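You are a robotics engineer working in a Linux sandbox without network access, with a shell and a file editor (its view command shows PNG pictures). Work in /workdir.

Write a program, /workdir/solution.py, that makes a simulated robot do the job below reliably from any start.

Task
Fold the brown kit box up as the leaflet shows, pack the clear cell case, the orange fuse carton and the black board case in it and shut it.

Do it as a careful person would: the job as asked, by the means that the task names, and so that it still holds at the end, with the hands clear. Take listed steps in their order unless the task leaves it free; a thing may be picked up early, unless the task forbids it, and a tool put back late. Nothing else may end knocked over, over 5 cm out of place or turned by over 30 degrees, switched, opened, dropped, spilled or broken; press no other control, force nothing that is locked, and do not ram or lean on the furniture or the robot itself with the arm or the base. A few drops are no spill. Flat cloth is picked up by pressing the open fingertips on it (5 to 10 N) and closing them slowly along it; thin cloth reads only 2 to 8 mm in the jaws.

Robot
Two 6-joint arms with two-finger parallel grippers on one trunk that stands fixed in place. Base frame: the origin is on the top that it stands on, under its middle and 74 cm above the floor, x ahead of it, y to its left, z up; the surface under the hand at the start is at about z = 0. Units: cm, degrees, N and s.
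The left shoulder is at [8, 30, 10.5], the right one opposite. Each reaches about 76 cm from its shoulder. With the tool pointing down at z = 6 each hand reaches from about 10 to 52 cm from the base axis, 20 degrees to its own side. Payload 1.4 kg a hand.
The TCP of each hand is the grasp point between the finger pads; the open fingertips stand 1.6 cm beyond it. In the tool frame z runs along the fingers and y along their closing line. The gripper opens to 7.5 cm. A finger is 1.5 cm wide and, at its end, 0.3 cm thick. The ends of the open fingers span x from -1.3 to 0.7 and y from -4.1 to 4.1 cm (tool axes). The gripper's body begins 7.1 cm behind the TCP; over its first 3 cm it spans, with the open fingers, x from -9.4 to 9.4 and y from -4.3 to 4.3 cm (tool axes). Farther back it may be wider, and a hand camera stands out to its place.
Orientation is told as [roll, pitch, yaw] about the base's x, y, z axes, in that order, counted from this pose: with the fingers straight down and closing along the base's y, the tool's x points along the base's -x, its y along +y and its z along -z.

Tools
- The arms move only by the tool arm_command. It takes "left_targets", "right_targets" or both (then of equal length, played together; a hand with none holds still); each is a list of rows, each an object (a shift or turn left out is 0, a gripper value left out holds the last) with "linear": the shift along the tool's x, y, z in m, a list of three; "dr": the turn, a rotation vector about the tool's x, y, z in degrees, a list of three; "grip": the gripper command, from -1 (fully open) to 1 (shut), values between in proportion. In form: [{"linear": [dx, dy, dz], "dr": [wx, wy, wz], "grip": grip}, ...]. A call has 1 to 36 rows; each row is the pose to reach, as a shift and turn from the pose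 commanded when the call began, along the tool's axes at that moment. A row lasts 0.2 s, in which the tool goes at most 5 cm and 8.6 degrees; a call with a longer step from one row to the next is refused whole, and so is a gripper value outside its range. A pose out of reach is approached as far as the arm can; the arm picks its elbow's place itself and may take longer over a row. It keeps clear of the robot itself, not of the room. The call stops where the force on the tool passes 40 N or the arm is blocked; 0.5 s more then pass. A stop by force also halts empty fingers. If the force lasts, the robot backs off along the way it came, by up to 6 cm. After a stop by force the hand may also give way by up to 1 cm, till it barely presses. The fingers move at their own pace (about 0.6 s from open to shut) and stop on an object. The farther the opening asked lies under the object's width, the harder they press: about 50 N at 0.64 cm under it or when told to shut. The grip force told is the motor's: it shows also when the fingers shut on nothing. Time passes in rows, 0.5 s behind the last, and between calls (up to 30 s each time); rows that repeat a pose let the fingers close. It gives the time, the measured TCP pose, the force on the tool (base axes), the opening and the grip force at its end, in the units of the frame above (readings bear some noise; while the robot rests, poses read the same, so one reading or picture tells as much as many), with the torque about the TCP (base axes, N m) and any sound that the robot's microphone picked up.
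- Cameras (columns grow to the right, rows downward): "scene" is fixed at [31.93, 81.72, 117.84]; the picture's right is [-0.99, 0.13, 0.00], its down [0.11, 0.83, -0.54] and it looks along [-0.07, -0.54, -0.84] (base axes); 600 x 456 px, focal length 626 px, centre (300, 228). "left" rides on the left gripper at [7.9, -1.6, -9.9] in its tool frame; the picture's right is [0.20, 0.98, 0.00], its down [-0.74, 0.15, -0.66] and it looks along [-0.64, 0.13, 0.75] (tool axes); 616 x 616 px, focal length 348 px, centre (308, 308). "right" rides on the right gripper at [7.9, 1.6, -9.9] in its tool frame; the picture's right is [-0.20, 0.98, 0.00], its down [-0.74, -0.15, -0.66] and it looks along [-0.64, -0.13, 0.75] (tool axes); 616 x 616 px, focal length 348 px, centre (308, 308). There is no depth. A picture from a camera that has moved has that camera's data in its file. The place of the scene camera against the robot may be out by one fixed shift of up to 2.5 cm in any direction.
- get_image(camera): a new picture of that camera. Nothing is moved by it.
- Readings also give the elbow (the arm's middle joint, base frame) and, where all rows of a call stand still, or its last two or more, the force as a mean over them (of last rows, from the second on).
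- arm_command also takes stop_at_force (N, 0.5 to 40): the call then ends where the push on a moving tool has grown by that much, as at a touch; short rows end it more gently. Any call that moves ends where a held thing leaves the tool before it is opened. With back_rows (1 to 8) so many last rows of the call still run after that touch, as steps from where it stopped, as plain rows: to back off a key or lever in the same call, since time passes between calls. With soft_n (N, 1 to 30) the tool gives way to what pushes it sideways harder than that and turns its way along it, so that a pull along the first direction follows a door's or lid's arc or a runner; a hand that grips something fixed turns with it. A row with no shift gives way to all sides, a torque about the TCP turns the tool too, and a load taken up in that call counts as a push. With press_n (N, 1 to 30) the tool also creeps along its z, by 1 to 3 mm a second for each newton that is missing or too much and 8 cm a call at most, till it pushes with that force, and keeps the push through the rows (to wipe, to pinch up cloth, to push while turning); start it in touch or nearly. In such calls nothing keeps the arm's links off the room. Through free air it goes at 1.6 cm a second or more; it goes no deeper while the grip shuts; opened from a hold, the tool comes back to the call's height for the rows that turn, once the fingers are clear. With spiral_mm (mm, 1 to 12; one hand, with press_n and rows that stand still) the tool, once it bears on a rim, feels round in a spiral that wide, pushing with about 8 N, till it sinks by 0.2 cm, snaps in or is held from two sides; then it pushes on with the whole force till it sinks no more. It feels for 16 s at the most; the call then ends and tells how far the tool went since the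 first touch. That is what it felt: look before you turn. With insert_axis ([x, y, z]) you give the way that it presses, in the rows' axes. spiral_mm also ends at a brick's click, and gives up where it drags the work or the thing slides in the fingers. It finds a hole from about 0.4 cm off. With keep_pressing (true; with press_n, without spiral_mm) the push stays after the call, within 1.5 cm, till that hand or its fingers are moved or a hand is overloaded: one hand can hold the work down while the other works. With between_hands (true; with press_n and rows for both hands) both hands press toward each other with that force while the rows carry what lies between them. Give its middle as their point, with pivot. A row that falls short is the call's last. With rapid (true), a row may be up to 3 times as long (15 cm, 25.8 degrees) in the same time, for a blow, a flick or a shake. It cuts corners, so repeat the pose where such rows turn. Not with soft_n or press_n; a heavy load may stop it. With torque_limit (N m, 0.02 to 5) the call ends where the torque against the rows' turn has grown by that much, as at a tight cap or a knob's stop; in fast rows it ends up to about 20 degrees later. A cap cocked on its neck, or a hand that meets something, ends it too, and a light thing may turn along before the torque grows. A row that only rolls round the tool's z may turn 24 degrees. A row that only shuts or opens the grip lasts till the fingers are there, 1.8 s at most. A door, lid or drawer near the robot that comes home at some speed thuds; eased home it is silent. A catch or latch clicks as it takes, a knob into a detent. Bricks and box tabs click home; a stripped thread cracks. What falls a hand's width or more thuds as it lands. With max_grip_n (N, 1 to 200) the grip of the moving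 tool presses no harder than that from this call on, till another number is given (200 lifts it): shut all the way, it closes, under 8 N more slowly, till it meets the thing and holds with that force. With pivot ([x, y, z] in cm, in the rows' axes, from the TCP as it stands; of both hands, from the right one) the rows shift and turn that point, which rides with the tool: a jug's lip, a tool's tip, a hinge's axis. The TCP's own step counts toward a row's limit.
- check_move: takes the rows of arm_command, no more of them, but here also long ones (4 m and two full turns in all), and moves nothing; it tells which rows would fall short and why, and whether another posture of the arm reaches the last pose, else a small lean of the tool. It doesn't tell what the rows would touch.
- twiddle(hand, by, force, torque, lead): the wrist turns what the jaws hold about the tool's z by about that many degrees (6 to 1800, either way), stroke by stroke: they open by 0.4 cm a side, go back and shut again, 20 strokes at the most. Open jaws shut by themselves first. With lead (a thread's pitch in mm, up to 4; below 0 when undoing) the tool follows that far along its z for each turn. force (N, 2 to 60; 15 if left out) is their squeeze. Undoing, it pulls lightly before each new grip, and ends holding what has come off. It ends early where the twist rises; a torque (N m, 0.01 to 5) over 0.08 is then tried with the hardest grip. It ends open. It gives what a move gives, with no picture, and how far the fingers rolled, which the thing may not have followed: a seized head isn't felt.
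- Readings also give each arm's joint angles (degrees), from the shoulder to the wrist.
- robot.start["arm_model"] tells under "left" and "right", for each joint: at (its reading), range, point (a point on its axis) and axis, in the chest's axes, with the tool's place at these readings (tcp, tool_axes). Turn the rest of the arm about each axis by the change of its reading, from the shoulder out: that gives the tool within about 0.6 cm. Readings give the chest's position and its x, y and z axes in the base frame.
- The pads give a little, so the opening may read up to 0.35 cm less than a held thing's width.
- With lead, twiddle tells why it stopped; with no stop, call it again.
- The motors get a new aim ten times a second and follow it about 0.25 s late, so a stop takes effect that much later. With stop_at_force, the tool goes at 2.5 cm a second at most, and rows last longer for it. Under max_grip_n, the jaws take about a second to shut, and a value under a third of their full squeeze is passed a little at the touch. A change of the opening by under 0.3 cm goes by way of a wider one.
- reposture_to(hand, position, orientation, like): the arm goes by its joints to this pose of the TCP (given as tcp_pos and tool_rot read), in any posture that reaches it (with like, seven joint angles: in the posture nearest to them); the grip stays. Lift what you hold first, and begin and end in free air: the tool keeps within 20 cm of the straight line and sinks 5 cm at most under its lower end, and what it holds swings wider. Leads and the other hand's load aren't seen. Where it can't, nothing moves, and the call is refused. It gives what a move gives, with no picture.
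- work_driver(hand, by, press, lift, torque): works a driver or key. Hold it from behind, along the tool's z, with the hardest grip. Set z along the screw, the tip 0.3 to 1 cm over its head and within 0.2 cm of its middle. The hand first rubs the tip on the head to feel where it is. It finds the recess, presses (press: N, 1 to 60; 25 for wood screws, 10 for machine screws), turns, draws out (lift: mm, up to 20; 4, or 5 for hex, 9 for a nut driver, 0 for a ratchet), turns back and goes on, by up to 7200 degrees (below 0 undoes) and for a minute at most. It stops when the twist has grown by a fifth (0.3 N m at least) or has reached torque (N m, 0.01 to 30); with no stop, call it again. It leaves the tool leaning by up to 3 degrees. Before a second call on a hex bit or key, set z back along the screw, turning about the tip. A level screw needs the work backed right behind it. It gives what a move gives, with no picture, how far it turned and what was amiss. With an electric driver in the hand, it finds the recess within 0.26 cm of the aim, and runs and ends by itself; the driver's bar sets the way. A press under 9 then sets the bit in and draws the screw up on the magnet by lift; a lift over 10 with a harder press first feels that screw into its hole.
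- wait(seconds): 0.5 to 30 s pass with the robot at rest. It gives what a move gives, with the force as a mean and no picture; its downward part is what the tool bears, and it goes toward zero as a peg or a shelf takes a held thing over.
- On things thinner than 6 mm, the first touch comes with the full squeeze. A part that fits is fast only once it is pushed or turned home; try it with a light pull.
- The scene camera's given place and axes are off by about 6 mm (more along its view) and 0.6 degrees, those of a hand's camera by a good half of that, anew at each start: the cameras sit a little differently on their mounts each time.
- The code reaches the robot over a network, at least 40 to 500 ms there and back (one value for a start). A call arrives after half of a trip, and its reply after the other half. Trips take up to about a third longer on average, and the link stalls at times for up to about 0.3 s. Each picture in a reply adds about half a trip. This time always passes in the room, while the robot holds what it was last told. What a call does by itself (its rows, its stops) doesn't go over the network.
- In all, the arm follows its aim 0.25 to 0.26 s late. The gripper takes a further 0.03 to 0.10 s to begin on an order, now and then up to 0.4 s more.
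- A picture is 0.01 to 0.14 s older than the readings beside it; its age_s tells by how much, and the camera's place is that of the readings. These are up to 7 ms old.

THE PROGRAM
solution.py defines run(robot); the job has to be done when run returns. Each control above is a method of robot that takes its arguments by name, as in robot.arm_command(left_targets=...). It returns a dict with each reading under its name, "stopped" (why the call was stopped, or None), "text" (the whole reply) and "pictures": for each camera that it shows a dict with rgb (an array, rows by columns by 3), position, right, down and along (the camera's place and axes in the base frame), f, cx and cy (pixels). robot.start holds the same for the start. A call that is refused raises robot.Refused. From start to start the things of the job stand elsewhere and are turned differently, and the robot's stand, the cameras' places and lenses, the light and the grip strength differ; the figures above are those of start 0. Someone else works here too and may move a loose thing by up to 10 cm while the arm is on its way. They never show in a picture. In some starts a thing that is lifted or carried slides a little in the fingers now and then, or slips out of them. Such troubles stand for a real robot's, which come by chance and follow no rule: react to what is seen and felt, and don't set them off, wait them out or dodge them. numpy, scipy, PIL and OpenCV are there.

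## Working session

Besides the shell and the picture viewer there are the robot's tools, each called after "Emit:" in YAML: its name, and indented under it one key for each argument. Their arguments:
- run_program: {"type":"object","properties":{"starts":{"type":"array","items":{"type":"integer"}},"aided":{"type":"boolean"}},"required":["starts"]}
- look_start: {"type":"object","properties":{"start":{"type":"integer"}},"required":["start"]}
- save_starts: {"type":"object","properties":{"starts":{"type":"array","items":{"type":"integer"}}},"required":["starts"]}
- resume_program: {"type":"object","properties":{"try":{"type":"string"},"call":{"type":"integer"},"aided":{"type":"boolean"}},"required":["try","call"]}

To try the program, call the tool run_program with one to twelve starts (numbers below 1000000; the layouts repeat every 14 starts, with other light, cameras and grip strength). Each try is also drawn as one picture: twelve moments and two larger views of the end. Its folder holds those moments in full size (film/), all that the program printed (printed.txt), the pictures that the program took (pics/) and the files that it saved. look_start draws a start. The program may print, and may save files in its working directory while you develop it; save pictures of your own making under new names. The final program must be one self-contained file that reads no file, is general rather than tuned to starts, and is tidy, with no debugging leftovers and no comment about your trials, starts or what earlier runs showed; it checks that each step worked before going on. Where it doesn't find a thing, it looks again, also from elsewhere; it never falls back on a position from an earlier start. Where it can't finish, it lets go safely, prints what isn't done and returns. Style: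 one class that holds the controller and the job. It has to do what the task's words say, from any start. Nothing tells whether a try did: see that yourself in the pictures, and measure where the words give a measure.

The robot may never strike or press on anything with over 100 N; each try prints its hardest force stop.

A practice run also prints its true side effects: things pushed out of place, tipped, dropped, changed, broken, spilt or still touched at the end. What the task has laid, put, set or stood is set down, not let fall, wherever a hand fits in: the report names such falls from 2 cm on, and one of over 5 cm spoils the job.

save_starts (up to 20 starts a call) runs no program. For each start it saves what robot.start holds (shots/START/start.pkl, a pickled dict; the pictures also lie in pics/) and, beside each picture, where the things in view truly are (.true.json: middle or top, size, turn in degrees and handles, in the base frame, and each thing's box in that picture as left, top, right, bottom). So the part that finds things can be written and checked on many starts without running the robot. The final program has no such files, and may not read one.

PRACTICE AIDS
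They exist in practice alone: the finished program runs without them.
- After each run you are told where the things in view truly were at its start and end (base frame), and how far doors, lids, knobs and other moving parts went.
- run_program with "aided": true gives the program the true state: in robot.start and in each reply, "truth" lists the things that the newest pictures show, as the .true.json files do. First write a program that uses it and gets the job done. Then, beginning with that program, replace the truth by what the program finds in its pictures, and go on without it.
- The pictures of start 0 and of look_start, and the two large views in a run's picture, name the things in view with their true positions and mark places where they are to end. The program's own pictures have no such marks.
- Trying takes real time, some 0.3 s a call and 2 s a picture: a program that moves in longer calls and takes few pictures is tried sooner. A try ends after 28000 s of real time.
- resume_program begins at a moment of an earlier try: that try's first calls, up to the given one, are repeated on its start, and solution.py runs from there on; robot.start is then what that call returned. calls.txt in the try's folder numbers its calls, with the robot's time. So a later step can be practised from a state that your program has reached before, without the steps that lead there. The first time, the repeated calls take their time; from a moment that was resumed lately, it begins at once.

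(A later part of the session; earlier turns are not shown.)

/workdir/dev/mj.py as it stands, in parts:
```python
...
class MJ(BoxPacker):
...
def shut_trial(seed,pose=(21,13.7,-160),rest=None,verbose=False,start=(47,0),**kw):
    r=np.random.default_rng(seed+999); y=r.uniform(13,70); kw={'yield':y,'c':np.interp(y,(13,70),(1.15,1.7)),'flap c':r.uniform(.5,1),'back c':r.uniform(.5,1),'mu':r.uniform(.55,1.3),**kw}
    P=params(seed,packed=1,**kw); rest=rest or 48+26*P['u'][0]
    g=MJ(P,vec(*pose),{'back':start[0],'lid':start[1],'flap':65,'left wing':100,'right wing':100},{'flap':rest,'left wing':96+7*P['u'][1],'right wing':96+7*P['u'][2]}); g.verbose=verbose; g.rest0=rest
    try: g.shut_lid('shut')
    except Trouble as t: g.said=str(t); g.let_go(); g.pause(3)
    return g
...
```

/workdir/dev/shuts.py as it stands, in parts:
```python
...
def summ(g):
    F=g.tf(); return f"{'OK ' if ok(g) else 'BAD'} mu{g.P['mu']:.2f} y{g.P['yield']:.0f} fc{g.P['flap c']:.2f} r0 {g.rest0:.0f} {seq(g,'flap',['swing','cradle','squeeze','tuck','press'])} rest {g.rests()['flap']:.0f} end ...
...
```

```bash
cd /workdir; cat dev/mj.py; sed -n 1,199p src/20_plans.py
```

```text
# own MuJoCo model of the two arms and the box's back half, for trying recipes offline
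import mujoco, sys, linecache
def S_(v): return ' '.join(f'{x:.6g}' for x in np.ravel(v))
def quat(R): return np.roll(Rotation.from_matrix(R).as_quat(),1)
LEN={'back':17.9,'lid':17.4,'flap':16.3,'left wing':10.6,'right wing':10.6,'left back ear':3.4,'right back ear':3.4}
FIXED={'left side':89,'right side':89,'front':89,'rim':84,'inner':96}
Q0=np.array([0,0,90,90,90,0.]); DEAD=np.radians([.28,.75,.45,.6,.55,.5]); PLAY=np.radians([.22,0,0,.55,.55,.5])
def build(P):
    assets=[]; acts=[]; eq=[]; body=''
    def mesh(n,V): assets.append(f'<mesh name="{n}" vertex="{S_(V/100)}"/>'); return n
    for h in HANDS:
        p,R=links(h,Q0); piv,ax=joint_lines(h,p,R); s=f'<body pos="{S_(P["off"][h]/100)}">'
        for j in range(6):
            s+=f'<body gravcomp="1"><inertial pos="{S_(piv[j]/100)}" mass="{.5 if j<3 else .15}" diaginertia=".001 .001 .001"/><joint name="{h}{j}" pos="{S_(piv[j]/100)}" axis="{S_(ax[j])}" damping="{STIFFNESS[j]*.08}" armature="{.05 if j<3 else .004}" frictionloss="{STIFFNESS[j]*DEAD[j]*P["jf"]}" solreffriction=".005 1" solimpfriction=".99 .999 .001"/>'
            acts.append(f'<position name="{h}{j}" joint="{h}{j}" kp="{STIFFNESS[j]}"/>')
            if PLAY[j]: s+=f'<joint name="{h}p{j}" pos="{S_(piv[j]/100)}" axis="{S_(ax[j])}" damping="{STIFFNESS[j]*.08}" armature=".004" stiffness="{STIFFNESS[j]*2.5}" range="{-PLAY[j]} {PLAY[j]}" solreflimit=".005 1"/>'
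        s+=f'<body name="{h}tool" pos="{S_((p[5]+R[5]@TIP)/100)}" quat="{S_(quat(R[5]))}">'
        for f in (1,-1):
            V=np.array([(x,f*y,-d) for d in (0,5.5) for x in (.7,-.4-.9*d) for y in (0,.25+.17*d)])
            s+=f'<body gravcomp="1"><joint name="{h}f{f}" type="slide" axis="0 {f} 0" damping="40" armature=".3" range="0 .0375"/><geom name="{h}f{f}" type="mesh" mesh="{mesh(h+str(f),V)}" mass=".03" friction="{P["mu"]}" priority="1" contype="2" conaffinity="1"/></body>'
        eq.append(f'<joint joint1="{h}f1" joint2="{h}f-1" solref=".005 1" solimp=".99 .999 .001"/>'); acts.append(f'<position name="{h}g" joint="{h}f1" kp="30000" forcerange="-60 60"/>')
        body+=s+'</body>'*8
    fr=panel_frames((0,0,0),FIXED)
    def geom(n,R=np.eye(3),t=0*Z):
        o=PANELS[n].outline; V=np.vstack([o+.15*Z,o-.15*Z])@R.T+t
        if len(o)==4 and n!='flap' or n=='inner':
            lo,hi=o.min(0),o.max(0); lo[0]+=.3*(n=='inner'); return f'<geom name="{n}" type="box" size="{S_((hi-lo+.3*Z)/200)}" pos="{S_((R@(hi+lo)/2+t)/100)}" quat="{S_(quat(R))}" density="{P["rho"]}"/>'
        return f'<geom name="{n}" type="mesh" mesh="{mesh(n,V)}" density="{P["rho"]}"/>'
    def hinged(n,kids='',R=np.eye(3),t=0*Z):
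        p=PANELS[n]; M=LEN[n]*P['c']/100*P.get(n+' c',1)
        acts.append(f'<position name="{n}" joint="{n}" kp="{M/np.radians(P["yield"])}" forcerange="{-M} {M}"/>')
        return f'<body pos="{S_(t/100)}" quat="{S_(quat(R))}"><joint name="{n}" pos="{S_(p.hinge/100)}" axis="{S_(np.cross(p.outward,Z))}" damping="{M*.04}" armature="3e-5" range="-1.5 3.0" stiffness="{M*P["hard"]}"/>{geom(n)}{kids}</body>'
    b='<body name="box"><freejoint name="box"/>'+geom('floor')+''.join(geom(n,*fr[n]) for n in FIXED)
    for h in HANDS: b+=hinged(h+' back ear','',*fr[h+' side'])
    if P.get('packed'):
        for n,it in ITEMS.items(): b+=f'<geom type="box" size="{S_(it.size/200)}" pos="{S_(vec(0,it.slot,.3+it.size[2]/2)/100)}" mass=".05"/>'
    b+=hinged('back',hinged('lid',hinged('flap')+hinged('left wing')+hinged('right wing')))+'</body>'
    return mujoco.MjModel.from_xml_string(f'''<mujoco><compiler angle="radian"/><option timestep=".002" cone="elliptic" impratio="20" integrator="implicitfast" noslip_iterations="4"><flag filterparent="enable"/></option>
<default><geom solref=".005 1" solimp=".98 .998 .0005" friction="{P["muc"]}"/></default><asset>{"".join(assets)}</asset>
<worldbody><geom type="plane" size="1 1 .1" friction="{P["mut"]}" priority="1"/>{body}{b}</worldbody>
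<contact>{"".join(f'<pair geom1="{h} back ear" geom2="{g}" friction="{P["muc"]} {P["muc"]} 0 0 0" solref=".005 1" solimp=".98 .998 .0005"/>' for h in HANDS for g in ())}</contact><equality>{"".join(eq)}</equality><actuator>{"".join(acts)}</actuator></mujoco>''')
def params(seed,**kw):
    r=np.random.default_rng(seed); e=kw.pop('err',1)
    P=dict(off={h:r.normal(size=3)*vec(.22,.22,.18)*e for h in HANDS},mu=r.uniform(.45,1.),muc=r.uniform(.4,.5),mut=r.uniform(.35,.5),c=r.uniform(1.05,1.3),jf=r.uniform(.8,1.2),rho=185,hard=.05,
           box=r.normal(size=3)*vec(.12,.12,.7)*e,trip=r.uniform(.1,.7),u=r.random(4)); P['yield']=13; P.update(kw); return P
class MJ(BoxPacker):
    plans={}; verbose=False
    def __init__(s,P,pose,folds,rests):
        super().__init__(FAKE); s.P=P; s.m=build(P); s.d=mujoco.MjData(s.m); s.state[:60]=0; s.pose=pose; s.readings=dict(s.readings,stopped=None,text=''); s.hardest=0; s.notes=[]
        s.expect({**FIXED,'left back ear':90,'right back ear':90,'left front ear':90,'right front ear':90,**folds}); m,d=s.m,s.d
        s.qa={h:[m.joint(f'{h}{j}').qposadr[0] for j in range(6)] for h in HANDS}; s.ca={h:[m.actuator(f'{h}{j}').id for j in range(7) if j<6]+[m.actuator(h+'g').id] for h in HANDS}
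        s.cq=[m.joint(n).qposadr[0] for n in LEN]; s.cc=[m.actuator(n).id for n in LEN]; s.cj=[m.joint(n).id for n in LEN]
        d.qpos[s.cq]=d.ctrl[s.cc]=m.qpos_spring[s.cq]=np.radians([{'left back ear':90,'right back ear':90,**folds,**rests}.get(n,0) for n in LEN])
        tp=pose+P['box']; d.joint('box').qpos=np.r_[tp[:2]/100,0,quat(about(Z,tp[2]))]; s.target={}
        for h in HANDS: s.jump(h,PARKED,0.)
        s.tick(10)
    def jump(s,h,q,w):
        s.sent[h]=s.wanted[h]=q; s.aim[h]=s.way_at(h,q,w); s.target[h]=np.r_[np.radians(q-Q0),w/200]; s.d.ctrl[s.ca[h]]=s.target[h]; s.d.qpos[s.qa[h]]=s.target[h][:6]; s.trailing[h]=np.zeros(6)
        for f in (1,-1): s.d.joint(f'{h}f{f}').qpos=w/200
    def tick(s,n):
        d=s.d
        for _ in range(n):
            for h in HANDS:
                c=d.ctrl[s.ca[h]]; step=(s.target[h]-c)*.2; step[6]=np.clip(s.target[h][6]-c[6],-.0008,.0008); d.ctrl[s.ca[h]]=c+step
            q,r=d.qpos[s.cq],d.ctrl[s.cc]; r=r+(np.abs(q-r)>np.radians(13))*(.6*q-r)*.02/3.3*(np.sign(q-r)==np.sign(.6*q-r)); d.ctrl[s.cc]=s.m.qpos_spring[s.cq]=r
            mujoco.mj_step(s.m,d,10)
        for h in HANDS: s.readings[h+'_gripper_width']=200*d.joint(h+'f1').qpos[0]
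    def read_angles(s,h): return np.degrees(s.d.qpos[s.qa[h]])+Q0 if hasattr(s,'qa') else PARKED
    def send(s,paths,**o):
        paths={h:s.rows_for(h,p) for h,p in paths.items()}
        for k in range(max(map(len,paths.values()))):
            for half in (.5,1):
                for h,p in paths.items():
                    r=p[min(k,len(p)-1)]; s.target[h]=s.target[h]+(np.r_[np.radians(r[:6]-Q0),r[6]/200]-s.target[h])*half
                s.tick(5)
            s.hardest=max(s.hardest,*(np.linalg.norm(s.force(h)) for h in HANDS))
        s.sent.update({h:p[-1,:6] for h,p in paths.items()}); s.tick(25); s.tick(int(s.P['trip']*50))
    def force(s,h):
        mujoco.mj_rnePostConstraint(s.m,s.d); return sum(s.d.cfrc_ext[s.m.geom(f'{h}f{f}').bodyid[0],3:] for f in (1,-1))
    def pause(s,t): s.tick(int(50*t))
    def travel(s,h,w): s.jump(h,s.angles(h,w.tip,w.axes)[0],w.width); s.aim[h]=eased(w); s.tick(s.slow)
    slow=10
    def park(s,h,needed=None):
        s.jump(h,PARKED,0.); s.tick(s.slow)
    def confirm_box(s,h): pass
    def inspect_again(s,*a): pass
    def bring(s,step,options,plan_at):
        key=(step,tuple(s.pose.round()),s.P.get('pick'))
        if key not in s.plans: s.state[:54]=PLANERR; s.plans[key]=plan_at(s.pose,[o for o in options if s.P.get('pick',lambda o:True)(o)]); s.state[:54]=0
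        return s.plans[key]
    def options(s,step): return [] if (step,tuple(s.pose.round()),s.P.get('pick')) in s.plans else super().options(step)
    def finish(s,step,hand,*a,**k): s.said=(a,k); s.rise(OTHER[hand],6.5); s.rise(hand,12); s.pause(2)
    def tf(s): return dict(zip(LEN,np.degrees(s.d.qpos[s.cq])))
    def rests(s): return dict(zip(LEN,np.degrees(s.d.ctrl[s.cc])))
    def tbox(s):
        q=s.d.joint('box').qpos; R,t=frame_of(s.pose); T=Rotation.from_quat(np.roll(q[3:],-1)).as_matrix(); p=q[:3]*100+T@(6.4*X)-t
        return np.r_[(R.T@p)[:2]-(6.4,0),wrap(np.degrees(np.arctan2(T[1,0],T[0,0]))-s.pose[2])]
    def st(s,tag,*hands):
        R,t=frame_of(s.pose); o=[]
        for h in hands: w=s.here(h); o.append(f"{h[0]} {R.T@(w.tip-t)} e{R.T@(w.tip-s.aim[h].tip)} F{(R.T@s.force(h)).round(0)} w{w.width:.1f}")
        F=s.tf(); line=' '.join([f't{s.d.time:.0f}',tag,*o,'|',*[f'{short(n)}={F[n]:.0f}' for n in s.show],f'box{s.tbox()}']); line=re.sub(r'\[ ','[',re.sub(' +',' ',line)); s.notes.append(line)
        if s.verbose: print(line)
    show=('back','lid','flap')
    def tag(s):
        f=sys._getframe(2); return '+'.join(re.findall(r"stages\['(.*?)'\]",linecache.getline(f.f_code.co_filename,f.f_lineno))) or f.f_code.co_name
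    def work(s,ways,*a,**k): tag=s.tag(); super().work(ways,*a,**k); s.st(tag,*ways)
    def follow(s,h,*a,**k): tag=s.tag(); r=super().follow(h,*a,**k); s.st(tag+f' f{np.linalg.norm(s.aim[h].force):.0f}',h); return r
FAKE=Fake(0); PLANERR=ckpt('077_start5',20).state[:54].copy(); np.set_printoptions(precision=1)
def shut_trial(seed,pose=(21,13.7,-160),rest=None,verbose=False,start=(47,0),**kw):
    r=np.random.default_rng(seed+999); y=r.uniform(13,70); kw={'yield':y,'c':np.interp(y,(13,70),(1.15,1.7)),'flap c':r.uniform(.5,1),'back c':r.uniform(.5,1),'mu':r.uniform(.55,1.3),**kw}
    P=params(seed,packed=1,**kw); rest=rest or 48+26*P['u'][0]
    g=MJ(P,vec(*pose),{'back':start[0],'lid':start[1],'flap':65,'left wing':100,'right wing':100},{'flap':rest,'left wing':96+7*P['u'][1],'right wing':96+7*P['u'][2]}); g.verbose=verbose; g.rest0=rest
    try: g.shut_lid('shut')
    except Trouble as t: g.said=str(t); g.let_go(); g.pause(3)
    return g
def wing_trial(seed,step,pose,verbose=False,start=0,**kw):
    P=params(seed,**kw); done={'flap':{'left wing':100,'right wing':100},'right wing':{'left wing':100},'left wing':{}}[step]; back=14+6*P['u'][0]
    g=MJ(P,vec(*pose),{'back':back,'lid':0,'flap':0,'left wing':0,'right wing':0,**done,step:start},{}); g.verbose=verbose; g.show=('back',step); g.expect({'back':17})
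    try: g.fold_wing(step)
    except Trouble as t: g.said=str(t); g.let_go(); g.pause(3)
    return g
    # ------------------------------------------------------------ choosing hands and postures
    def hold_rooms(self, hand, pose, hold):
        """The usable ways of a hold, the room that each leaves, and the arm's balls at it."""
        R, t = frame_of(pose)
        rows = all_placed(hold.ways, pose)
        q, reach = joint_angles(hand, rows.tip - rows.axes @ TIP, rows.axes)
        usable = np.flatnonzero((within_limits(q) > 0) & (reach > 0))
        room, arm = self.rate(hand, chosen(rows, usable), self.obstacles('box'))
        good = np.flatnonzero(room > -.5)
        usable, room, arm = usable[good], room[good], arm[:, good]
        exit_room, leaving = self.rate(hand, all_placed(chosen(hold.exits, usable), pose))
        room = np.minimum(room, exit_room)
        if len(hold.card):
            room = np.minimum(room, gaps(arm[0, :, 1:-4], BALLS[1:-4, 4], hold.card @ R.T + t, np.full(len(hold.card), hold.margin - 1.2)))
        return usable, room, np.vstack([arm, leaving[:1]])

    def best_plan(self, pose, options):
        """Of some options, the plan with most room at a pose of the box."""
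        R, t = frame_of(pose)
        rated, things = [], self.obstacles('box')
        for option in options:
            room, arm = self.rate(option.hand, stacked(placed(sum(option.stages.values(), []), pose)), things)
            rated.append((min(room.min(), 2 + room.min() / 50), option, arm))
        best, known = NO_PLAN, {}
        for room, (hand, stages, holds_), arm in sorted(rated, key=lambda r: -r[0])[:10]:
            if room <= best.room + .1:
                break
            card, ways = holds_[0].card @ R.T + t, []
            if len(card):
                room = min(room, gaps(arm[0, :, 1:WRIST + 3], BALLS[1:WRIST + 3, 4], card, np.zeros(len(card))).min())
            names = np.repeat(list(stages), [len(stage) for stage in stages.values()])
            for hold in holds_:
                if (id(hold), hand) not in known:
                    known[id(hold), hand] = self.hold_rooms(OTHER[hand], pose, hold)
                usable, held, holder = known[id(hold), hand]
                good = np.flatnonzero(held > best.room)
                if room <= best.room or not len(good):
                    break
                scores = np.minimum(held[good], 2)
                rows = np.flatnonzero(np.isin(names, hold.stages or names))
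                for k, row in [*product((0, 1), rows)] + [(2, rows[-1])] * bool(hold.stages):
                    scores = np.minimum(scores, gaps(holder[k, good, 2:], BULK[2:], arm[min(k, 1), row, 2:], BULK[2:]) - .5)
                    good, scores = good[scores >= min(best.room, scores.max())], scores[scores >= min(best.room, scores.max())]
                scores -= 1.5 * (1 + hold.ways.axes[usable[good], 2, 2])
                room = min(room, scores.max())
                ways.append(chosen(hold.ways, usable[good[scores.argmax()]]))
            if room > best.room and len(ways) == len(holds_):
                best = Plan(room, hand, stages, ways)
        return best

    def reach_room(self, option, poses):
        """The room that some of an option's ways leave at each pose of the box; -9 where there is next to none."""
        hand, ways = option.hand, sum(option.stages.values(), [])
        room, alive = np.full(len(poses), 9.), np.arange(len(poses))
        keys = [ways[k] for k in np.unique(np.linspace(0, len(ways) - 1, 9).round().astype(int))]
        for way in keys[::4]:
            if len(alive):
                rows = riding(way, poses[alive])
                q, reach = joint_angles(hand, rows.tip - rows.axes @ TIP, rows.axes)
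                alive = alive[(within_limits(q - self.errors[hand][:6]) > 0) & (reach > 0)]
        for way in keys[::2] + keys[1::2]:
            if len(alive):
                room[alive] = np.minimum(room[alive], self.rate(hand, riding(way, poses[alive]))[0])
                alive = alive[room[alive] > .3]
        return np.where(np.isin(np.arange(len(poses)), alive), room, -9)

    def is_flat(self):
        """Whether the box has no side yet by which it could be turned."""
        return max(self.folds[hand + ' side'] for hand in HANDS) < 55

    def stations(self, step):
        """Poses to which the box might be brought for a step, the present one first, and how unwelcome each is."""
        now = self.pose
        if self.is_flat():
            usual = BENCH[None] * vec(1, self.mirror, 0) + now[2] * Z
            poses = list(product(np.arange(13., 40, 1.5), np.arange(-36., 37, 1.5), [now[2]]))
        else:
            usual = np.vstack([STATIONS[step], STATIONS[mirrored(step)] * vec(1, -1, -1)])
            near = np.array(list(product(range(-2, 3), repeat=3))) * GRID
            poses = np.vstack([*(usual[:, None] + near), list(product(range(14, 39, 2), range(-36, 37, 3), range(-180, 180, 15)))])
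        poses = np.vstack([now, poses])
        grid, toil, _ = self.box_routes()
        costs = toil[node_at(grid, poses)] / 200
        costs += distance(poses[:, None], usual).min(1) / (30 if self.is_flat() else 15)
        costs += np.clip(-poses[:, 1] * self.mirror / 30, 0, .4)
        costs[0] -= .35
        return poses, costs

    def station(self, step, options, plan_at, least=0.):
        """The worth of the best pose of the box for one of a step's options, and that pose (or None)."""
        poses, costs = self.stations(step)
        card, things = box_points((0, 0, 0), self.folds)[::2], self.obstacles('box') * vec(1, 1, 0)
        best = (-9., None)
        for part in np.split(np.argsort(costs), (70, 300, 1000, 3000)):
            if not len(part) or best[0] > 1.2 - costs[part[0]]:
                break
            part = part[(self.table_room(card, poses[part], things, OVERHANG) > 1.2) | (part == 0)]
            rooms = np.array([self.reach_room(option, poses[part]) for option in options])
            hopes = np.minimum(rooms.max(0), 1.5) - costs[part]
            for _ in range(12):
                if not len(part) or hopes.max() < best[0] + .1:
                    break
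                k = hopes.argmax()
                room = plan_at(poses[part[k]], [options[i] for i in np.flatnonzero(rooms[:, k] > 0)]).room
                if room > least and min(room, 1.5) - costs[part[k]] > best[0]:
                    best = min(room, 1.5) - costs[part[k]], poses[part[k]]
                apart = distance(poses[part], poses[part[k]]) / 5
                hopes -= np.where(apart == 0, 9, np.clip(1.5 - room, .1, 1) * np.maximum(1.5 - apart, 0))
        return best

    def bring(self, step, options, plan_at):
        """Brings the box to where there is room for a step, and gives the plan for it there."""
        self.watch_items()
        for attempt, least in enumerate((0, -.15, -.3, -.5)):
            pose = self.station(step, options, plan_at, least)[1]
            if pose is not None:
                self.shift_box(pose, 2.2 - .4 * attempt)
                plan = plan_at(self.pose, options)
                if plan.room > least - .1:
                    return plan
        raise Trouble('the arms have no room')

    def options(self, step):
        """The ways in which a step may be done, each with the ways of holding the box meanwhile."""
        def hold(ways, *changes, stages=None, tilt=0., margin=.8, leave=hovering):
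            R, t = tipped(1, tilt)
            card, edges = (np.vstack([box_points((0, 0, 0), {**self.folds, **change}, points) for change in changes or [{step: 0}]])
                           @ R.T + t for points in (PANEL_POINTS, PANEL_EDGES))
            clear = np.min([finger_room(eased(ways, up * Z), edges[edges[:, 2] > 1.5]) for up in (0, 2)], 0) > margin
            return Hold(chosen(ways, clear), chosen(leave(ways), clear), card[card[:, 2] > 1.5], margin, stages)

        side, found = SIDE.get(step.split()[0]), []
        rising = [{'back': angle, 'lid': 0} for angle in (50, 90)]
        if step.endswith('side'):
            push = -side * Y
            for spot in (-3, 0, 3):
                hinge = PANELS[step].hinge + spot * X
                held = hold(holds([hinge + span * push for span in (10.5, 13.5, 16.5)], 27, -5 * push))
                found += [({**prise_ways(hinge, push, 3.88, 16, f), **crease_ways(hinge, push, 3.88, 152, f)}, [held]) for f in (1, -1)]
        elif step.endswith('ear'):
            end = -1 if 'front' in step else 1
            held = hold(holds([(-end * 2, -side * 4), (-end * 2, side * 3), (-9, 0), (13, 4), (13, -4), (19, 0)], 12))
            found = [(ear_ways(side, end, lean, toward, heel), [held])
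                     for lean, toward in ((12, 10), (16, 10), (20, -25), (20, 45), (26, 10), (28, -35), (28, 55))
                     for heel in ((65, 85), (35, 85), (0, 85), (-45, 90), (65, 130))]
        elif step == 'front':
            held = hold(holds([(2, -3), (2, 3), (3.5, 0)], 20, -2 * X))
            for f in (1, -1):
                stages = {**chain_ways(vec(-6.4, .6 * f, .15), X, 8.15, f, (14, 32, 50, 70, 90)), **roll_ways(.6 * f, f)}
                first = 'inside' if self.clicks else 'behind' if self.folds['rim'] > 25 else 'under'
                found.append((dict(list(stages.items())[list(stages).index(first):]), [held]))
        elif step.endswith(('wing', 'flap')):
            spots, spans = ((X, 2 * X), (6, 8.5, 11)) if side else ((-3 * Y, 0, 3 * Y), (6.5, 8))
            push, raised = -PANELS[step].outward, self.folds['back']
            for hinge in (PANELS[step].hinge + spot for spot in spots):
                held = hold(holds([hinge + span * push for span in spans], 25, -5 * push), tilt=raised)
                found += [(ramp_ways(hinge, push, raised, bool(side), roll, sway), [held]) for roll in (-90, 90) for sway in (-10, 0, 10)]
        elif step in ('back', 'lid'):
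            held = hold(holds([(-1.5, -4), (-1.5, 4), (1, -4), (1, 4)], 16), *rising, {'back': 90, 'lid': 12})
            found = [(back_ways(3 * s, roll * s, sway * s, step == 'back'), [held])
                     for s in (1, -1) for roll in (-90, 0) for sway in (20, 34)]
        elif step == 'shut':
            angle = np.clip(self.folds['back'] + self.folds['lid'] - 10, 47, 90)
            for size, slot, *_ in list(ITEMS.values())[::2]:
                y = -4.5 * np.sign(slot)
                held = hold(holds([(-2.5, 1.2 * slot)], 12, height=size[2] + CARD), *rising, {'back': 90, 'lid': 41},
                            stages=['behind', 'draw'], margin=.15, leave=slipping_out)
                backed = hold(stoppers(y), {'back': 90, 'lid': 64},
                              stages=['cradle', 'fold', 'tuck', 'press'], margin=-.1, leave=standing_off)
                found += [(shut_ways(y, f, sway, start, angle), [held, backed])
                          for f, sway, start in product((1, -1), (-16, 0, 16), (12, 0, -20))]
        return [Option(hand, *option) for option in found if option[0] for hand in HANDS]

    def tip_options(self, end, angle):
        """The ways of tipping the box by a side over its front or back crease, each with the card that is lifted."""
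        card, tilts = box_points((0, 0, 0), self.folds), [tipped(end, a) for a in np.linspace(0, angle, 6)]
        lifted, found = [card[card[:, 0] * end < 6.4] @ T.T + shift for T, shift in tilts], []
        for side, closing, lean in product((1, -1), (1, -1), (0, 12, 24, 36)):
            grip = side_grip(side, 0, closing, -end * lean)
            grip = side_grip(side, end * (4.7 - (finger_end(2.4) @ grip.axes[0] * end).max()), closing, -end * lean)
            held = [Way(T @ grip.tip + shift, T @ grip.axes, 0., -3 * Z * (k > 0)) for k, (T, shift) in enumerate(tilts)]
            found += [Option(hand, {'down': [eased(grip, 4.5 * Z), grip], 'tip': held}, lifted) for hand in HANDS]
        return found

    def tip_plan(self, pose, options):
        """The best of these at a pose of the box; in place of holds it has the points that the other arm must keep off."""
        R, t = frame_of(pose)
        best = NO_PLAN
        for hand, stages, lifted in options:
            room, arm = self.rate(hand, stacked(placed(stages['down'] + stages['tip'], pose)), self.obstacles('box'))
            if room.min() > best.room:
                swept = [points @ R.T + t for points in lifted]
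                room = min(room.min(), 2, *(gaps(middle[1:FINGERS], BALLS[1:FINGERS, 4], points, np.zeros(len(points)))
                                            for middle, points in zip(arm[0, 3:], swept[1:])))
                room -= .15 * (4.7 - abs(stages['down'][1].tip[0]))
                if room > best.room:
                    best = Plan(room, hand, stages, np.vstack(swept + list(arm[0])))
        return best
```

```bash
cd /workdir; export OMP_NUM_THREADS=1; cat > /tmp/s3.py <<'E'
exec(open('/workdir/dev/shuts.py').read())
for seed,kw in eval(sys.argv[1]):
    MJ.plans={}
    g=shut_trial(seed,kw.pop('pose',(25,2,180)),**{'err':1.15,'rest':60,**kw}); print(summ(g)); print(*g.notes[2:],sep='\n')
E
python /tmp/s3.py "[(1,dict(start=(52,54))),(1,dict(start=(47,0)))]" | cut -c1-210; grep -n "shut\|lid" runs/077_start*/printed.txt | head -40
```

```text
BAD mu0.70 y43 fc0.80 r0 60 [60, 60, 77, 93, 111, 62, 82] rest 62 end 49 54 62 hard31 box[ -7.4  -0.6 -17. ]
t5 take l [6.4 -4.5 17.4] e[0. -0. 0.] F[0. 0. 0.] w6.8 | back=52 lid=55 flap=60 box[-0.1 0.1 -0.1]
t6 behind l [5.9 -4.5 14.5] e[-0.1 0. 0.1] F[-0. -0. 1.] w6.8 | back=51 lid=57 flap=64 box[-0.1 0.1 -0.1]
t9 draw l [-2.7 -4.6 11.9] e[0.4 -0.1 0.2] F[1. -0. 5.] w6.8 | back=67 lid=65 flap=60 box[-0.1 0.1 -0.1]
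t12 draw_lid r [-6.6 7.1 7.2] e[0. -0. 0.] F[0. 0. 0.] w-0.0 | back=67 lid=65 flap=60 box[-0.1 0.1 -0.1]
t25 swing f8 l [-2.5 -4.7 10.5] e[2.7 -0.2 1. ] F[4. -1. 18.] w6.8 | back=72 lid=64 flap=60 box[-0.1 0.1 -0.1]
t28 draw_lid r [7.4 -4.7 2. ] e[0.2 -0.1 0.1] F[1. 0. 0.] w-0.0 | back=72 lid=64 flap=60 box[-0.1 0.1 -0.1]
t30 cradle l [-1.4 -4.6 10.1] e[1.7 -0.1 1.5] F[3. -2. 14.] w6.0 r [7.2 -4.7 2.1] e[0. -0. 0.1] F[2. 0. 0.] w-0.0 | back=70 lid=64 flap=60 box[-0.2 0.1 -0.4]
t31 squeeze l [-0.1 -4.7 8.9] e[2.8 -0.2 0.9] F[-1. 0. 10.] w5.6 r [7.1 -4.6 2.1] e[-0. -0. 0.1] F[6. 0. 1.] w-0.0 | back=68 lid=65 flap=77 box[-0.2 0.1 -0.5]
t32 squeeze l [0.3 -4.6 8.7] e[2.8 -0.1 1.1] F[1. 0. 9.] w4.9 r [7.3 -4.7 2. ] e[0.2 -0.1 0. ] F[2. 1. 0.] w-0.0 | back=66 lid=65 flap=93 box[-0.3 0.1 -0.4]
t33 squeeze l [1.7 -4.6 8.9] e[3.8 -0.1 1.5] F[2. 0. 10.] w3.9 r [7.6 -4.7 1.8] e[0.4 -0.1 -0.1] F[2. 1. 0.] w-0.0 | back=58 lid=66 flap=111 box[-0.5 0.1 -0.2]
t35 tuck l [1.5 -4.8 7.6] e[4.3 -0.3 2.8] F[3. 0. 12.] w3.7 r [7.6 -4.7 1.8] e[0.4 -0.1 -0.1] F[0. 0. 0.] w-0.0 | back=62 lid=68 flap=62 box[-0.5 0.1 0.2]
t37 press l [3.6 -4.7 6.2] e[7.5 -0.2 1.6] F[7. -1. 29.] w5.6 r [8.4 -4.7 1.1] e[1.2 -0.1 -0.8] F[3. -0. -2.] w-0.0 | back=43 lid=76 flap=82 box[-0.6 0.1 0.4]
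t38 shut_lid r [8.1 -4.6 5. ] e[-0. 0. -0.2] F[0. 0. 0.] w-0.0 | back=42 lid=77 flap=85 box[-0.6 0.1 0.3]
OK  mu0.70 y43 fc0.80 r0 60 [60, 66, 80, 82, 104, 102, 84] rest 61 end 88 95 84 hard12 box[0.1 0.1 0. ]
t5 take l [16.8 -4.5 13.7] e[-0. -0. 0.] F[0. 0. 0.] w6.8 | back=44 lid=-1 flap=60 box[-0.1 0.1 -0.1]
t7 behind l [16.3 -4.5 8.7] e[-0. -0. -0.] F[0. 0. 0.] w6.8 | back=44 lid=-1 flap=60 box[-0.1 0.1 -0.1]
t12 draw l [-3.1 -4.5 11. ] e[0.1 0. -0.1] F[1. 0. 2.] w6.8 | back=91 lid=39 flap=60 box[-0.1 0.1 -0.1]
t15 draw_lid r [-6.6 7.1 7.2] e[0. -0. 0.] F[0. 0. 0.] w-0.0 | back=89 lid=42 flap=60 box[-0.1 0.1 -0.1]
t19 swing f5 l [-5. -4.6 9. ] e[0.2 -0.1 -0.6] F[0. 0. 2.] w6.8 | back=91 lid=61 flap=60 box[-0.1 0.1 -0.2]
t22 draw_lid r [7.2 -4.7 2.1] e[0. -0. 0.2] F[0. 0. 0.] w0.0 | back=91 lid=61 flap=60 box[-0.1 0.1 -0.2]
t24 cradle l [-2.7 -4.7 8.3] e[0.3 -0.2 -0.3] F[-0. -0. 1.] w6.0 r [6.9 -4.6 2.2] e[-0.3 0. 0.2] F[0. 0. 0.] w-0.0 | back=89 lid=62 flap=66 box[-0.1 0.1 -0.2]
t25 squeeze l [-2.2 -4.7 7.9] e[0.7 -0.2 -0.1] F[-3. 0. 2.] w5.6 r [6.6 -4.5 2.3] e[-0.6 0.1 0.4] F[5. 1. 3.] w-0.0 | back=87 lid=66 flap=80 box[-0.1 0.1 -0.2]
t27 squeeze l [-2.6 -4.7 7.6] e[-0. -0.2 -0. ] F[-4. -0. 2.] w4.8 r [6.6 -4.5 2.3] e[-0.5 0.1 0.4] F[4. 1. 2.] w-0.0 | back=85 lid=71 flap=82 box[-0.1 0.1 -0.2]
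t27 squeeze l [-2. -4.7 7.7] e[0.1 -0.2 0.3] F[-4. -0. 5.] w3.8 r [6.7 -4.6 2.3] e[-0.4 0. 0.3] F[3. 0. 0.] w-0.0 | back=82 lid=72 flap=104 box[-0.1 0.1 -0.2]
t29 tuck l [-3. -4.7 4.8] e[-0.2 -0.2 0. ] F[-6. -0. 6.] w3.8 r [6.7 -4.5 2.3] e[-0.5 0.1 0.3] F[2. 0. 1.] w-0.0 | back=86 lid=85 flap=102 box[-0. 0.1 -0.1]
t32 press l [-3.7 -4.9 4.3] e[0.2 -0.4 -0.3] F[-0. -0. 8.] w5.4 r [7. -4.6 2.1] e[-0.2 -0. 0.2] F[0. -0. -0.] w-0.0 | back=88 lid=95 flap=84 box[0.1 0.1 0. ]
t33 shut_lid r [8.1 -4.6 5. ] e[-0. 0. -0.2] F[0. 0. 0.] w-0.0 | back=88 lid=95 flap=84 box[0.1 0.1 0. ]
runs/077_start1/printed.txt:2:The box is folded, packed and shut.
runs/077_start10/printed.txt:1:The box is folded, packed and shut.
runs/077_start12/printed.txt:1:shut: a pose was out of reach
runs/077_start12/printed.txt:2:The box is folded, packed and shut.
runs/077_start2/printed.txt:3:shut: the box is not where it was
runs/077_start2/printed.txt:4:shut: the box is not where it was
runs/077_start2/printed.txt:5:Not done: the step "shut" and those after it, because it did not succeed in 6 tries.
runs/077_start3/printed.txt:5:shut: stopped in row 7 (left hand): the force on the tool passed its limit at 46 N (the readings are from after the stop); the commanded pose is now the measured one
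runs/077_start3/printed.txt:6:shut: the box is not where it was
runs/077_start3/printed.txt:7:shut: the box is not where it was
runs/077_start3/printed.txt:8:shut: the box is nowhere to be seen
runs/077_start3/printed.txt:9:Not done: the step "shut" and those after it, because it did not succeed in 6 tries.
runs/077_start5/printed.txt:2:The box is folded, packed and shut.
runs/077_start6/printed.txt:6:shut: no hand can move the box
runs/077_start6/printed.txt:7:shut: no hand can move the box
runs/077_start6/printed.txt:8:shut: no hand can move the box
runs/077_start6/printed.txt:9:Not done: the step "shut" and those after it, because it did not succeed in 6 tries.
runs/077_start7/printed.txt:1:shut: stopped in row 7 (left hand): the force on the tool passed its limit at 40 N (the readings are from after the stop); the commanded pose is now the measured one
runs/077_start7/printed.txt:2:Not done: the step "shut" and those after it, because it did not succeed in 6 tries.
runs/077_start9/printed.txt:3:shut: the box is not where it was
runs/077_start9/printed.txt:4:shut: the box is not where it was
runs/077_start9/printed.txt:5:Not done: the step "shut" and those after it, because it did not succeed in 6 tries.
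```

```bash
cd /workdir; cat dev/tail.py | head -150; grep -n "shut" runs/077_start7/log.txt | head -5
```

```text
import pickle, time, os, sys, linecache, traceback
np.set_printoptions(precision=1,suppress=True,linewidth=200)
TN={'left side':'left side','right side':'right side','front wall':'front','wall top':'rim','inner wall':'inner','back wall':'back','lid':'lid','lid flap':'flap','left lid wing':'left wing','right lid wing':'right wing',**{f'{a} {b} ear':f'{a} {b} ear' for a in HANDS for b in ('front','back')}}
def short(n): return ''.join(w[0] for w in n.split()).upper() if ' ' in n else n
class Spy:
    def __init__(s,r,g): s.r=r; s.g=g; s.start=r.start; s.Refused=r.Refused; s.n=0; s.pics=0; s.truth={}; s.note(r.start)
    def note(s,o):
        s.time=o.get('time_s',getattr(s,'time',0))
        for t in o.get('truth') or []: s.truth[t['name']]=t
    def __getattr__(s,k):
        def f(**kw):
            s.n+=1; o=getattr(s.r,k)(**kw); s.note(o); s.pics+=k=='get_image'
            if k in('arm_command','wait','reposture_to'):
                extra=[l for l in o['text'].split('\n') if l and not l.startswith(('time_s','left_','right_','chest','left joints allow','right joints allow','stops so far'))]
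                if extra or o['stopped']: s.g.log('    !',[e[:150] for e in extra],o['left_ft_force'],o['right_ft_force'])
            return o
        return f
class Dev(BoxPacker):
    last_step=None; first_step=None
    def __init__(s,robot):
        s.logf=open('log.txt','w'); s.dry=getattr(robot,'__dict__',{}).get('dry'); s.aided=bool(robot.start.get('truth')); s.records=[]; super().__init__(Spy(robot,s))
    def log(s,*a): print(f'#{s.robot.n} t{s.robot.time:.0f}',*a,file=s.logf,flush=True)
    def tfolds(s): return {TN[n[14:]]:t['now'] for n,t in s.robot.truth.items() if 'now' in t and n[14:] in TN}
    def tpose(s):
        t=s.robot.truth.get('brown kit box'); return vec(t['centre'][0],t['centre'][1],wrap(t['yaw']+90)) if t else 0*Z
    def titem(s,n):
        t=s.robot.truth.get(n); return vec(*t['centre'][:2],t['yaw']+90) if t else 0*Z
    def tl(s):
        t=s.robot.truth.get('brown kit box')
        if not t: return ''
        now=s.tfolds(); old=s.__dict__.setdefault('seen',{}); out=[]
            if abs(v-old.get(k,0))>1.5: out.append(f'{short(k)}={v:.0f}'); old[k]=v
        if distance(s.tpose(),old.get('pose',0*Z))>.35: old['pose']=s.tpose(); out.append(f'box{s.tpose()}')
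        return ' '.join(out)+(f" tilt{t['tilt']} z{t['centre'][2]}" if t['tilt'] or t['centre'][2]>.25 else '')
    def st(s,tag,*hands):
        R,t=frame_of(s.pose); out=[]
        for h in hands:
            w=s.here(h); out.append(f"{h[0]} {R.T@(w.tip-t)} e{R.T@(w.tip-s.aim[h].tip)} F{(R.T@vec(*s.readings[h+'_ft_force'])).round(0)} w{w.width:.1f}")
        s.log(tag,*out,'|',s.tl())
    def tag(s):
        f=sys._getframe(2); m=re.findall(r"stages\['(.*?)'\]",linecache.getline(f.f_code.co_filename,f.f_lineno))
        return '  '+('+'.join(m) or f.f_code.co_name)
    def move(s,ways,*a,**k):
        if s.dry and (s.robot.r.sliding or s.robot.r.dragging): ways={h:[eased(w,-.8*Z*(w.force[2]<-3)) for w in l] for h,l in ways.items()}
        super().move(ways,*a,**k)
    def work(s,ways,*a,**k): tag=s.tag(); super().work(ways,*a,**k); tag.strip()=='lift_edge' or s.st(tag,*ways)
    def follow(s,h,*a,**k): tag=s.tag(); super().follow(h,*a,**k); s.st(tag+f' f{np.linalg.norm(s.aim[h].force):.0f}',h)
    def lag(s,h,push):
        b,c=super().lag(h,push)
        return (-SLACK if s.dry else b),c
    def snap(s,c,p=None):
        v=super().snap(c,p); s.records.append(dict(n=s.robot.n,pic=s.robot.pics,camera=c,state=s.state.copy(),doubt=s.doubt.astype(np.float32),tpose=s.tpose(),tfolds=s.tfolds(),
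            readings={k:x for k,x in s.readings.items() if k not in('pictures','truth','text','arm_model')})); return v
    def fit_guesses(s,*a): s.fit=super().fit_guesses(*a); return s.fit
    def rel(s):
        return wrap(s.pose-s.tpose()) if s.aided else s.pose
    def see_box(s,v,g=()):
        p=s.pose; r=super().see_box(v,g); s.log('  see',v.camera,r,s.fit.right,s.fit.wrong,'d',wrap(s.pose-p),'err',s.rel(),{short(k):round(s.folds[k]) for k in (g[0] if g else ())} or ''); return r
    def search_box(s,v,*a): r=super().search_box(v,*a); s.log('  search',v.camera,r,s.pose,'err',s.rel()); return r
    def map_table(s): r=super().map_table(); s.log('  map',r,len(s.blocks)); return r
    def calibrate(s,h,*a):
        r=super().calibrate(h,*a)
        if r is not None: s.log('CAL',h,r,s.errors[h][:6],s.errors[h][12:21])
        return r
    def see_item(s,n,v,*a):
        r=super().see_item(n,v,*a); d=r[1]-s.titem(n) if r[0] else 0*Z; d[2]=wrap(2*d[2])/2; s.log('  item',n.split()[1],v.camera,round(r[0],2),'err',d); return r
    def station(s,step,*a):
        t=time.process_time(); r=super().station(step,*a); s.log('  station',step,round(r[0],2),r[1],f'cpu{time.process_time()-t:.1f}'); return r
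    def bring(s,step,*a):
        p=super().bring(step,*a); w=next(iter(p.stages.values()))[0] if p.stages else None
        s.log('PLAN',step,s.pose,round(p.room,1),p.hand,*((w.tip,w.axes[:,2],w.finger) if w else ()),*[f'hold{h.tip}{h.axes[:,2]}' for h in (p.holds if isinstance(p.holds,list) else [])]); return p
    def slide(s,h,grip,poses):
        s.log(' slide',h,grip.tip,grip.axes[:,2],len(poses),poses[-1])
        if s.dry: s.robot.r.sliding=h
        try: super().slide(h,grip,poses)
        finally:
            if s.dry: s.robot.r.sliding=None
    def carry(s,n,goal,**k):
        s.log('CARRY',n,s.items[n],goal); super().carry(n,goal,**k)
        R,t=frame_of(s.tpose()); T=s.robot.truth.get(n)
        if T: s.log('  lies',s.in_box(s.items[n]) if k else s.items[n],'truly',R.T@(vec(*T['centre'])-t) if k else T['centre'],wrap(2*(T['yaw']+90-s.tpose()[2]))/2,T['tilt'])
    def drag(s,n):
        s.log('DRAG',n,s.items[n])
        if s.dry: s.robot.r.dragging=True
        try: super().drag(n)
        finally:
            if s.dry: s.robot.r.dragging=False
        s.log('  now',s.items.get(n))
    def lift_edge(s,h,ways): r=BoxPacker.lift_edge(s,h,ways); s.st(f'  lift {r} f{np.linalg.norm(s.aim[h].force):.1f}',h); return r
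    def holds_item(s,n,h): s.log('  jaws',h,s.readings[h+'_gripper_width'],s.here(h).tip); return super().holds_item(n,h)
    def let_go(s): s.log('LET GO',repr(sys.exc_info()[1])); super().let_go()
    def inspect(s,h,guesses):
        if s.dry and sys._getframe(1).f_code.co_name!='achieve': s.robot.r.fold(guesses[0])
        super().inspect(h,guesses)
        if s.aided: s.robot.get_image(camera='scene')
        T=s.tfolds(); s.log('SAW',*[f'{short(k)} {s.folds[k]:.0f}/{T.get(k,-99):.0f}±{np.sqrt(s.doubt[i,i]):.1f}' for k,i in zip(guesses[0],fold_slots(guesses[0]))],'|',s.tl())
    def achieve(s,step,action,done,**k):
        s.count=s.__dict__.get('count',0)+1
        if s.first_step and s.count<s.first_step: return
        if True:
            pickle.dump({k:v for k,v in s.__dict__.items() if k in KEEP}|{'last':{h:tuple(v._replace(mount=tuple(v.mount),colours=v.colours.shape)) for h,v in s.last_views.items()}},open(f'ckpt{s.count:02d}_{s.robot.n}.pkl','wb'))
        s.log('STEP',s.count,step,action.__name__,f'cpu{time.process_time():.0f} pics{s.robot.pics}')
        if s.last_step and s.count>s.last_step: raise Trouble('end of test')
        super().achieve(step,action,done,**k)
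    def restore(s,path):
        d=pickle.load(open(path,'rb')); s.state[:]=d.pop('state'); s.first_step=d.pop('count')
        for h,v in d.pop('last').items(): v=View(*v); s.last_views[h]=v._replace(mount=Eye(*v.mount),colours=np.zeros(v.colours,np.uint8))
        s.__dict__.update(d); s.aim={h:s.way_at(h,s.wanted[h],min(OPEN,s.readings[h+'_gripper_width'])) for h in HANDS}; s.survey=lambda:None
    def do_job(s):
        try: super().do_job()
        except Exception: s.log('CRASH',traceback.format_exc()); print('CRASH',traceback.format_exc()[-600:])
        s.log('END',f'cpu{time.process_time():.0f} pics{s.robot.pics}',s.tl())
        if not s.dry: pickle.dump(s.records,open('records.pkl','wb'))
KEEP='state doubt sent wanted trailing unsettled tints table blocks items made packed mirror clicks count'.split()
def run(robot): Dev(robot).do_job()
470:#813 t1711 STEP 20 shut shut_lid cpu67 pics130
471:#813 t1711   station shut 0.44 [22.  9. 30.] cpu13.0
478:#824 t1746 PLAN shut [22.2  9.  30.3] 0.7 right [17.3 -4.5 13.1] [ 0.2  0.5 -0.8] 1 hold[-2.5  6.   2.6][ 0.2 -0.  -1. ] hold[ 7.2 -4.5  2. ][-0.3 -0.2 -0.9]
486:#838 t1776   shut_lid l [-6.3  6.1  7.3] e[ 0.2  0.1 -0.2] F[ 3.  2. -2.] w0.0 | lid=5 flap=54 box[18.   9.3  0. ]
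488:#846 t1798   shut_lid l [ 7.  -4.4  2.1] e[-0.1  0.1  0.1] F[ 5. -4.  3.] w0.0 | back=60 lid=2 flap=114 box[ 13.8  11.8 -20. ]
```

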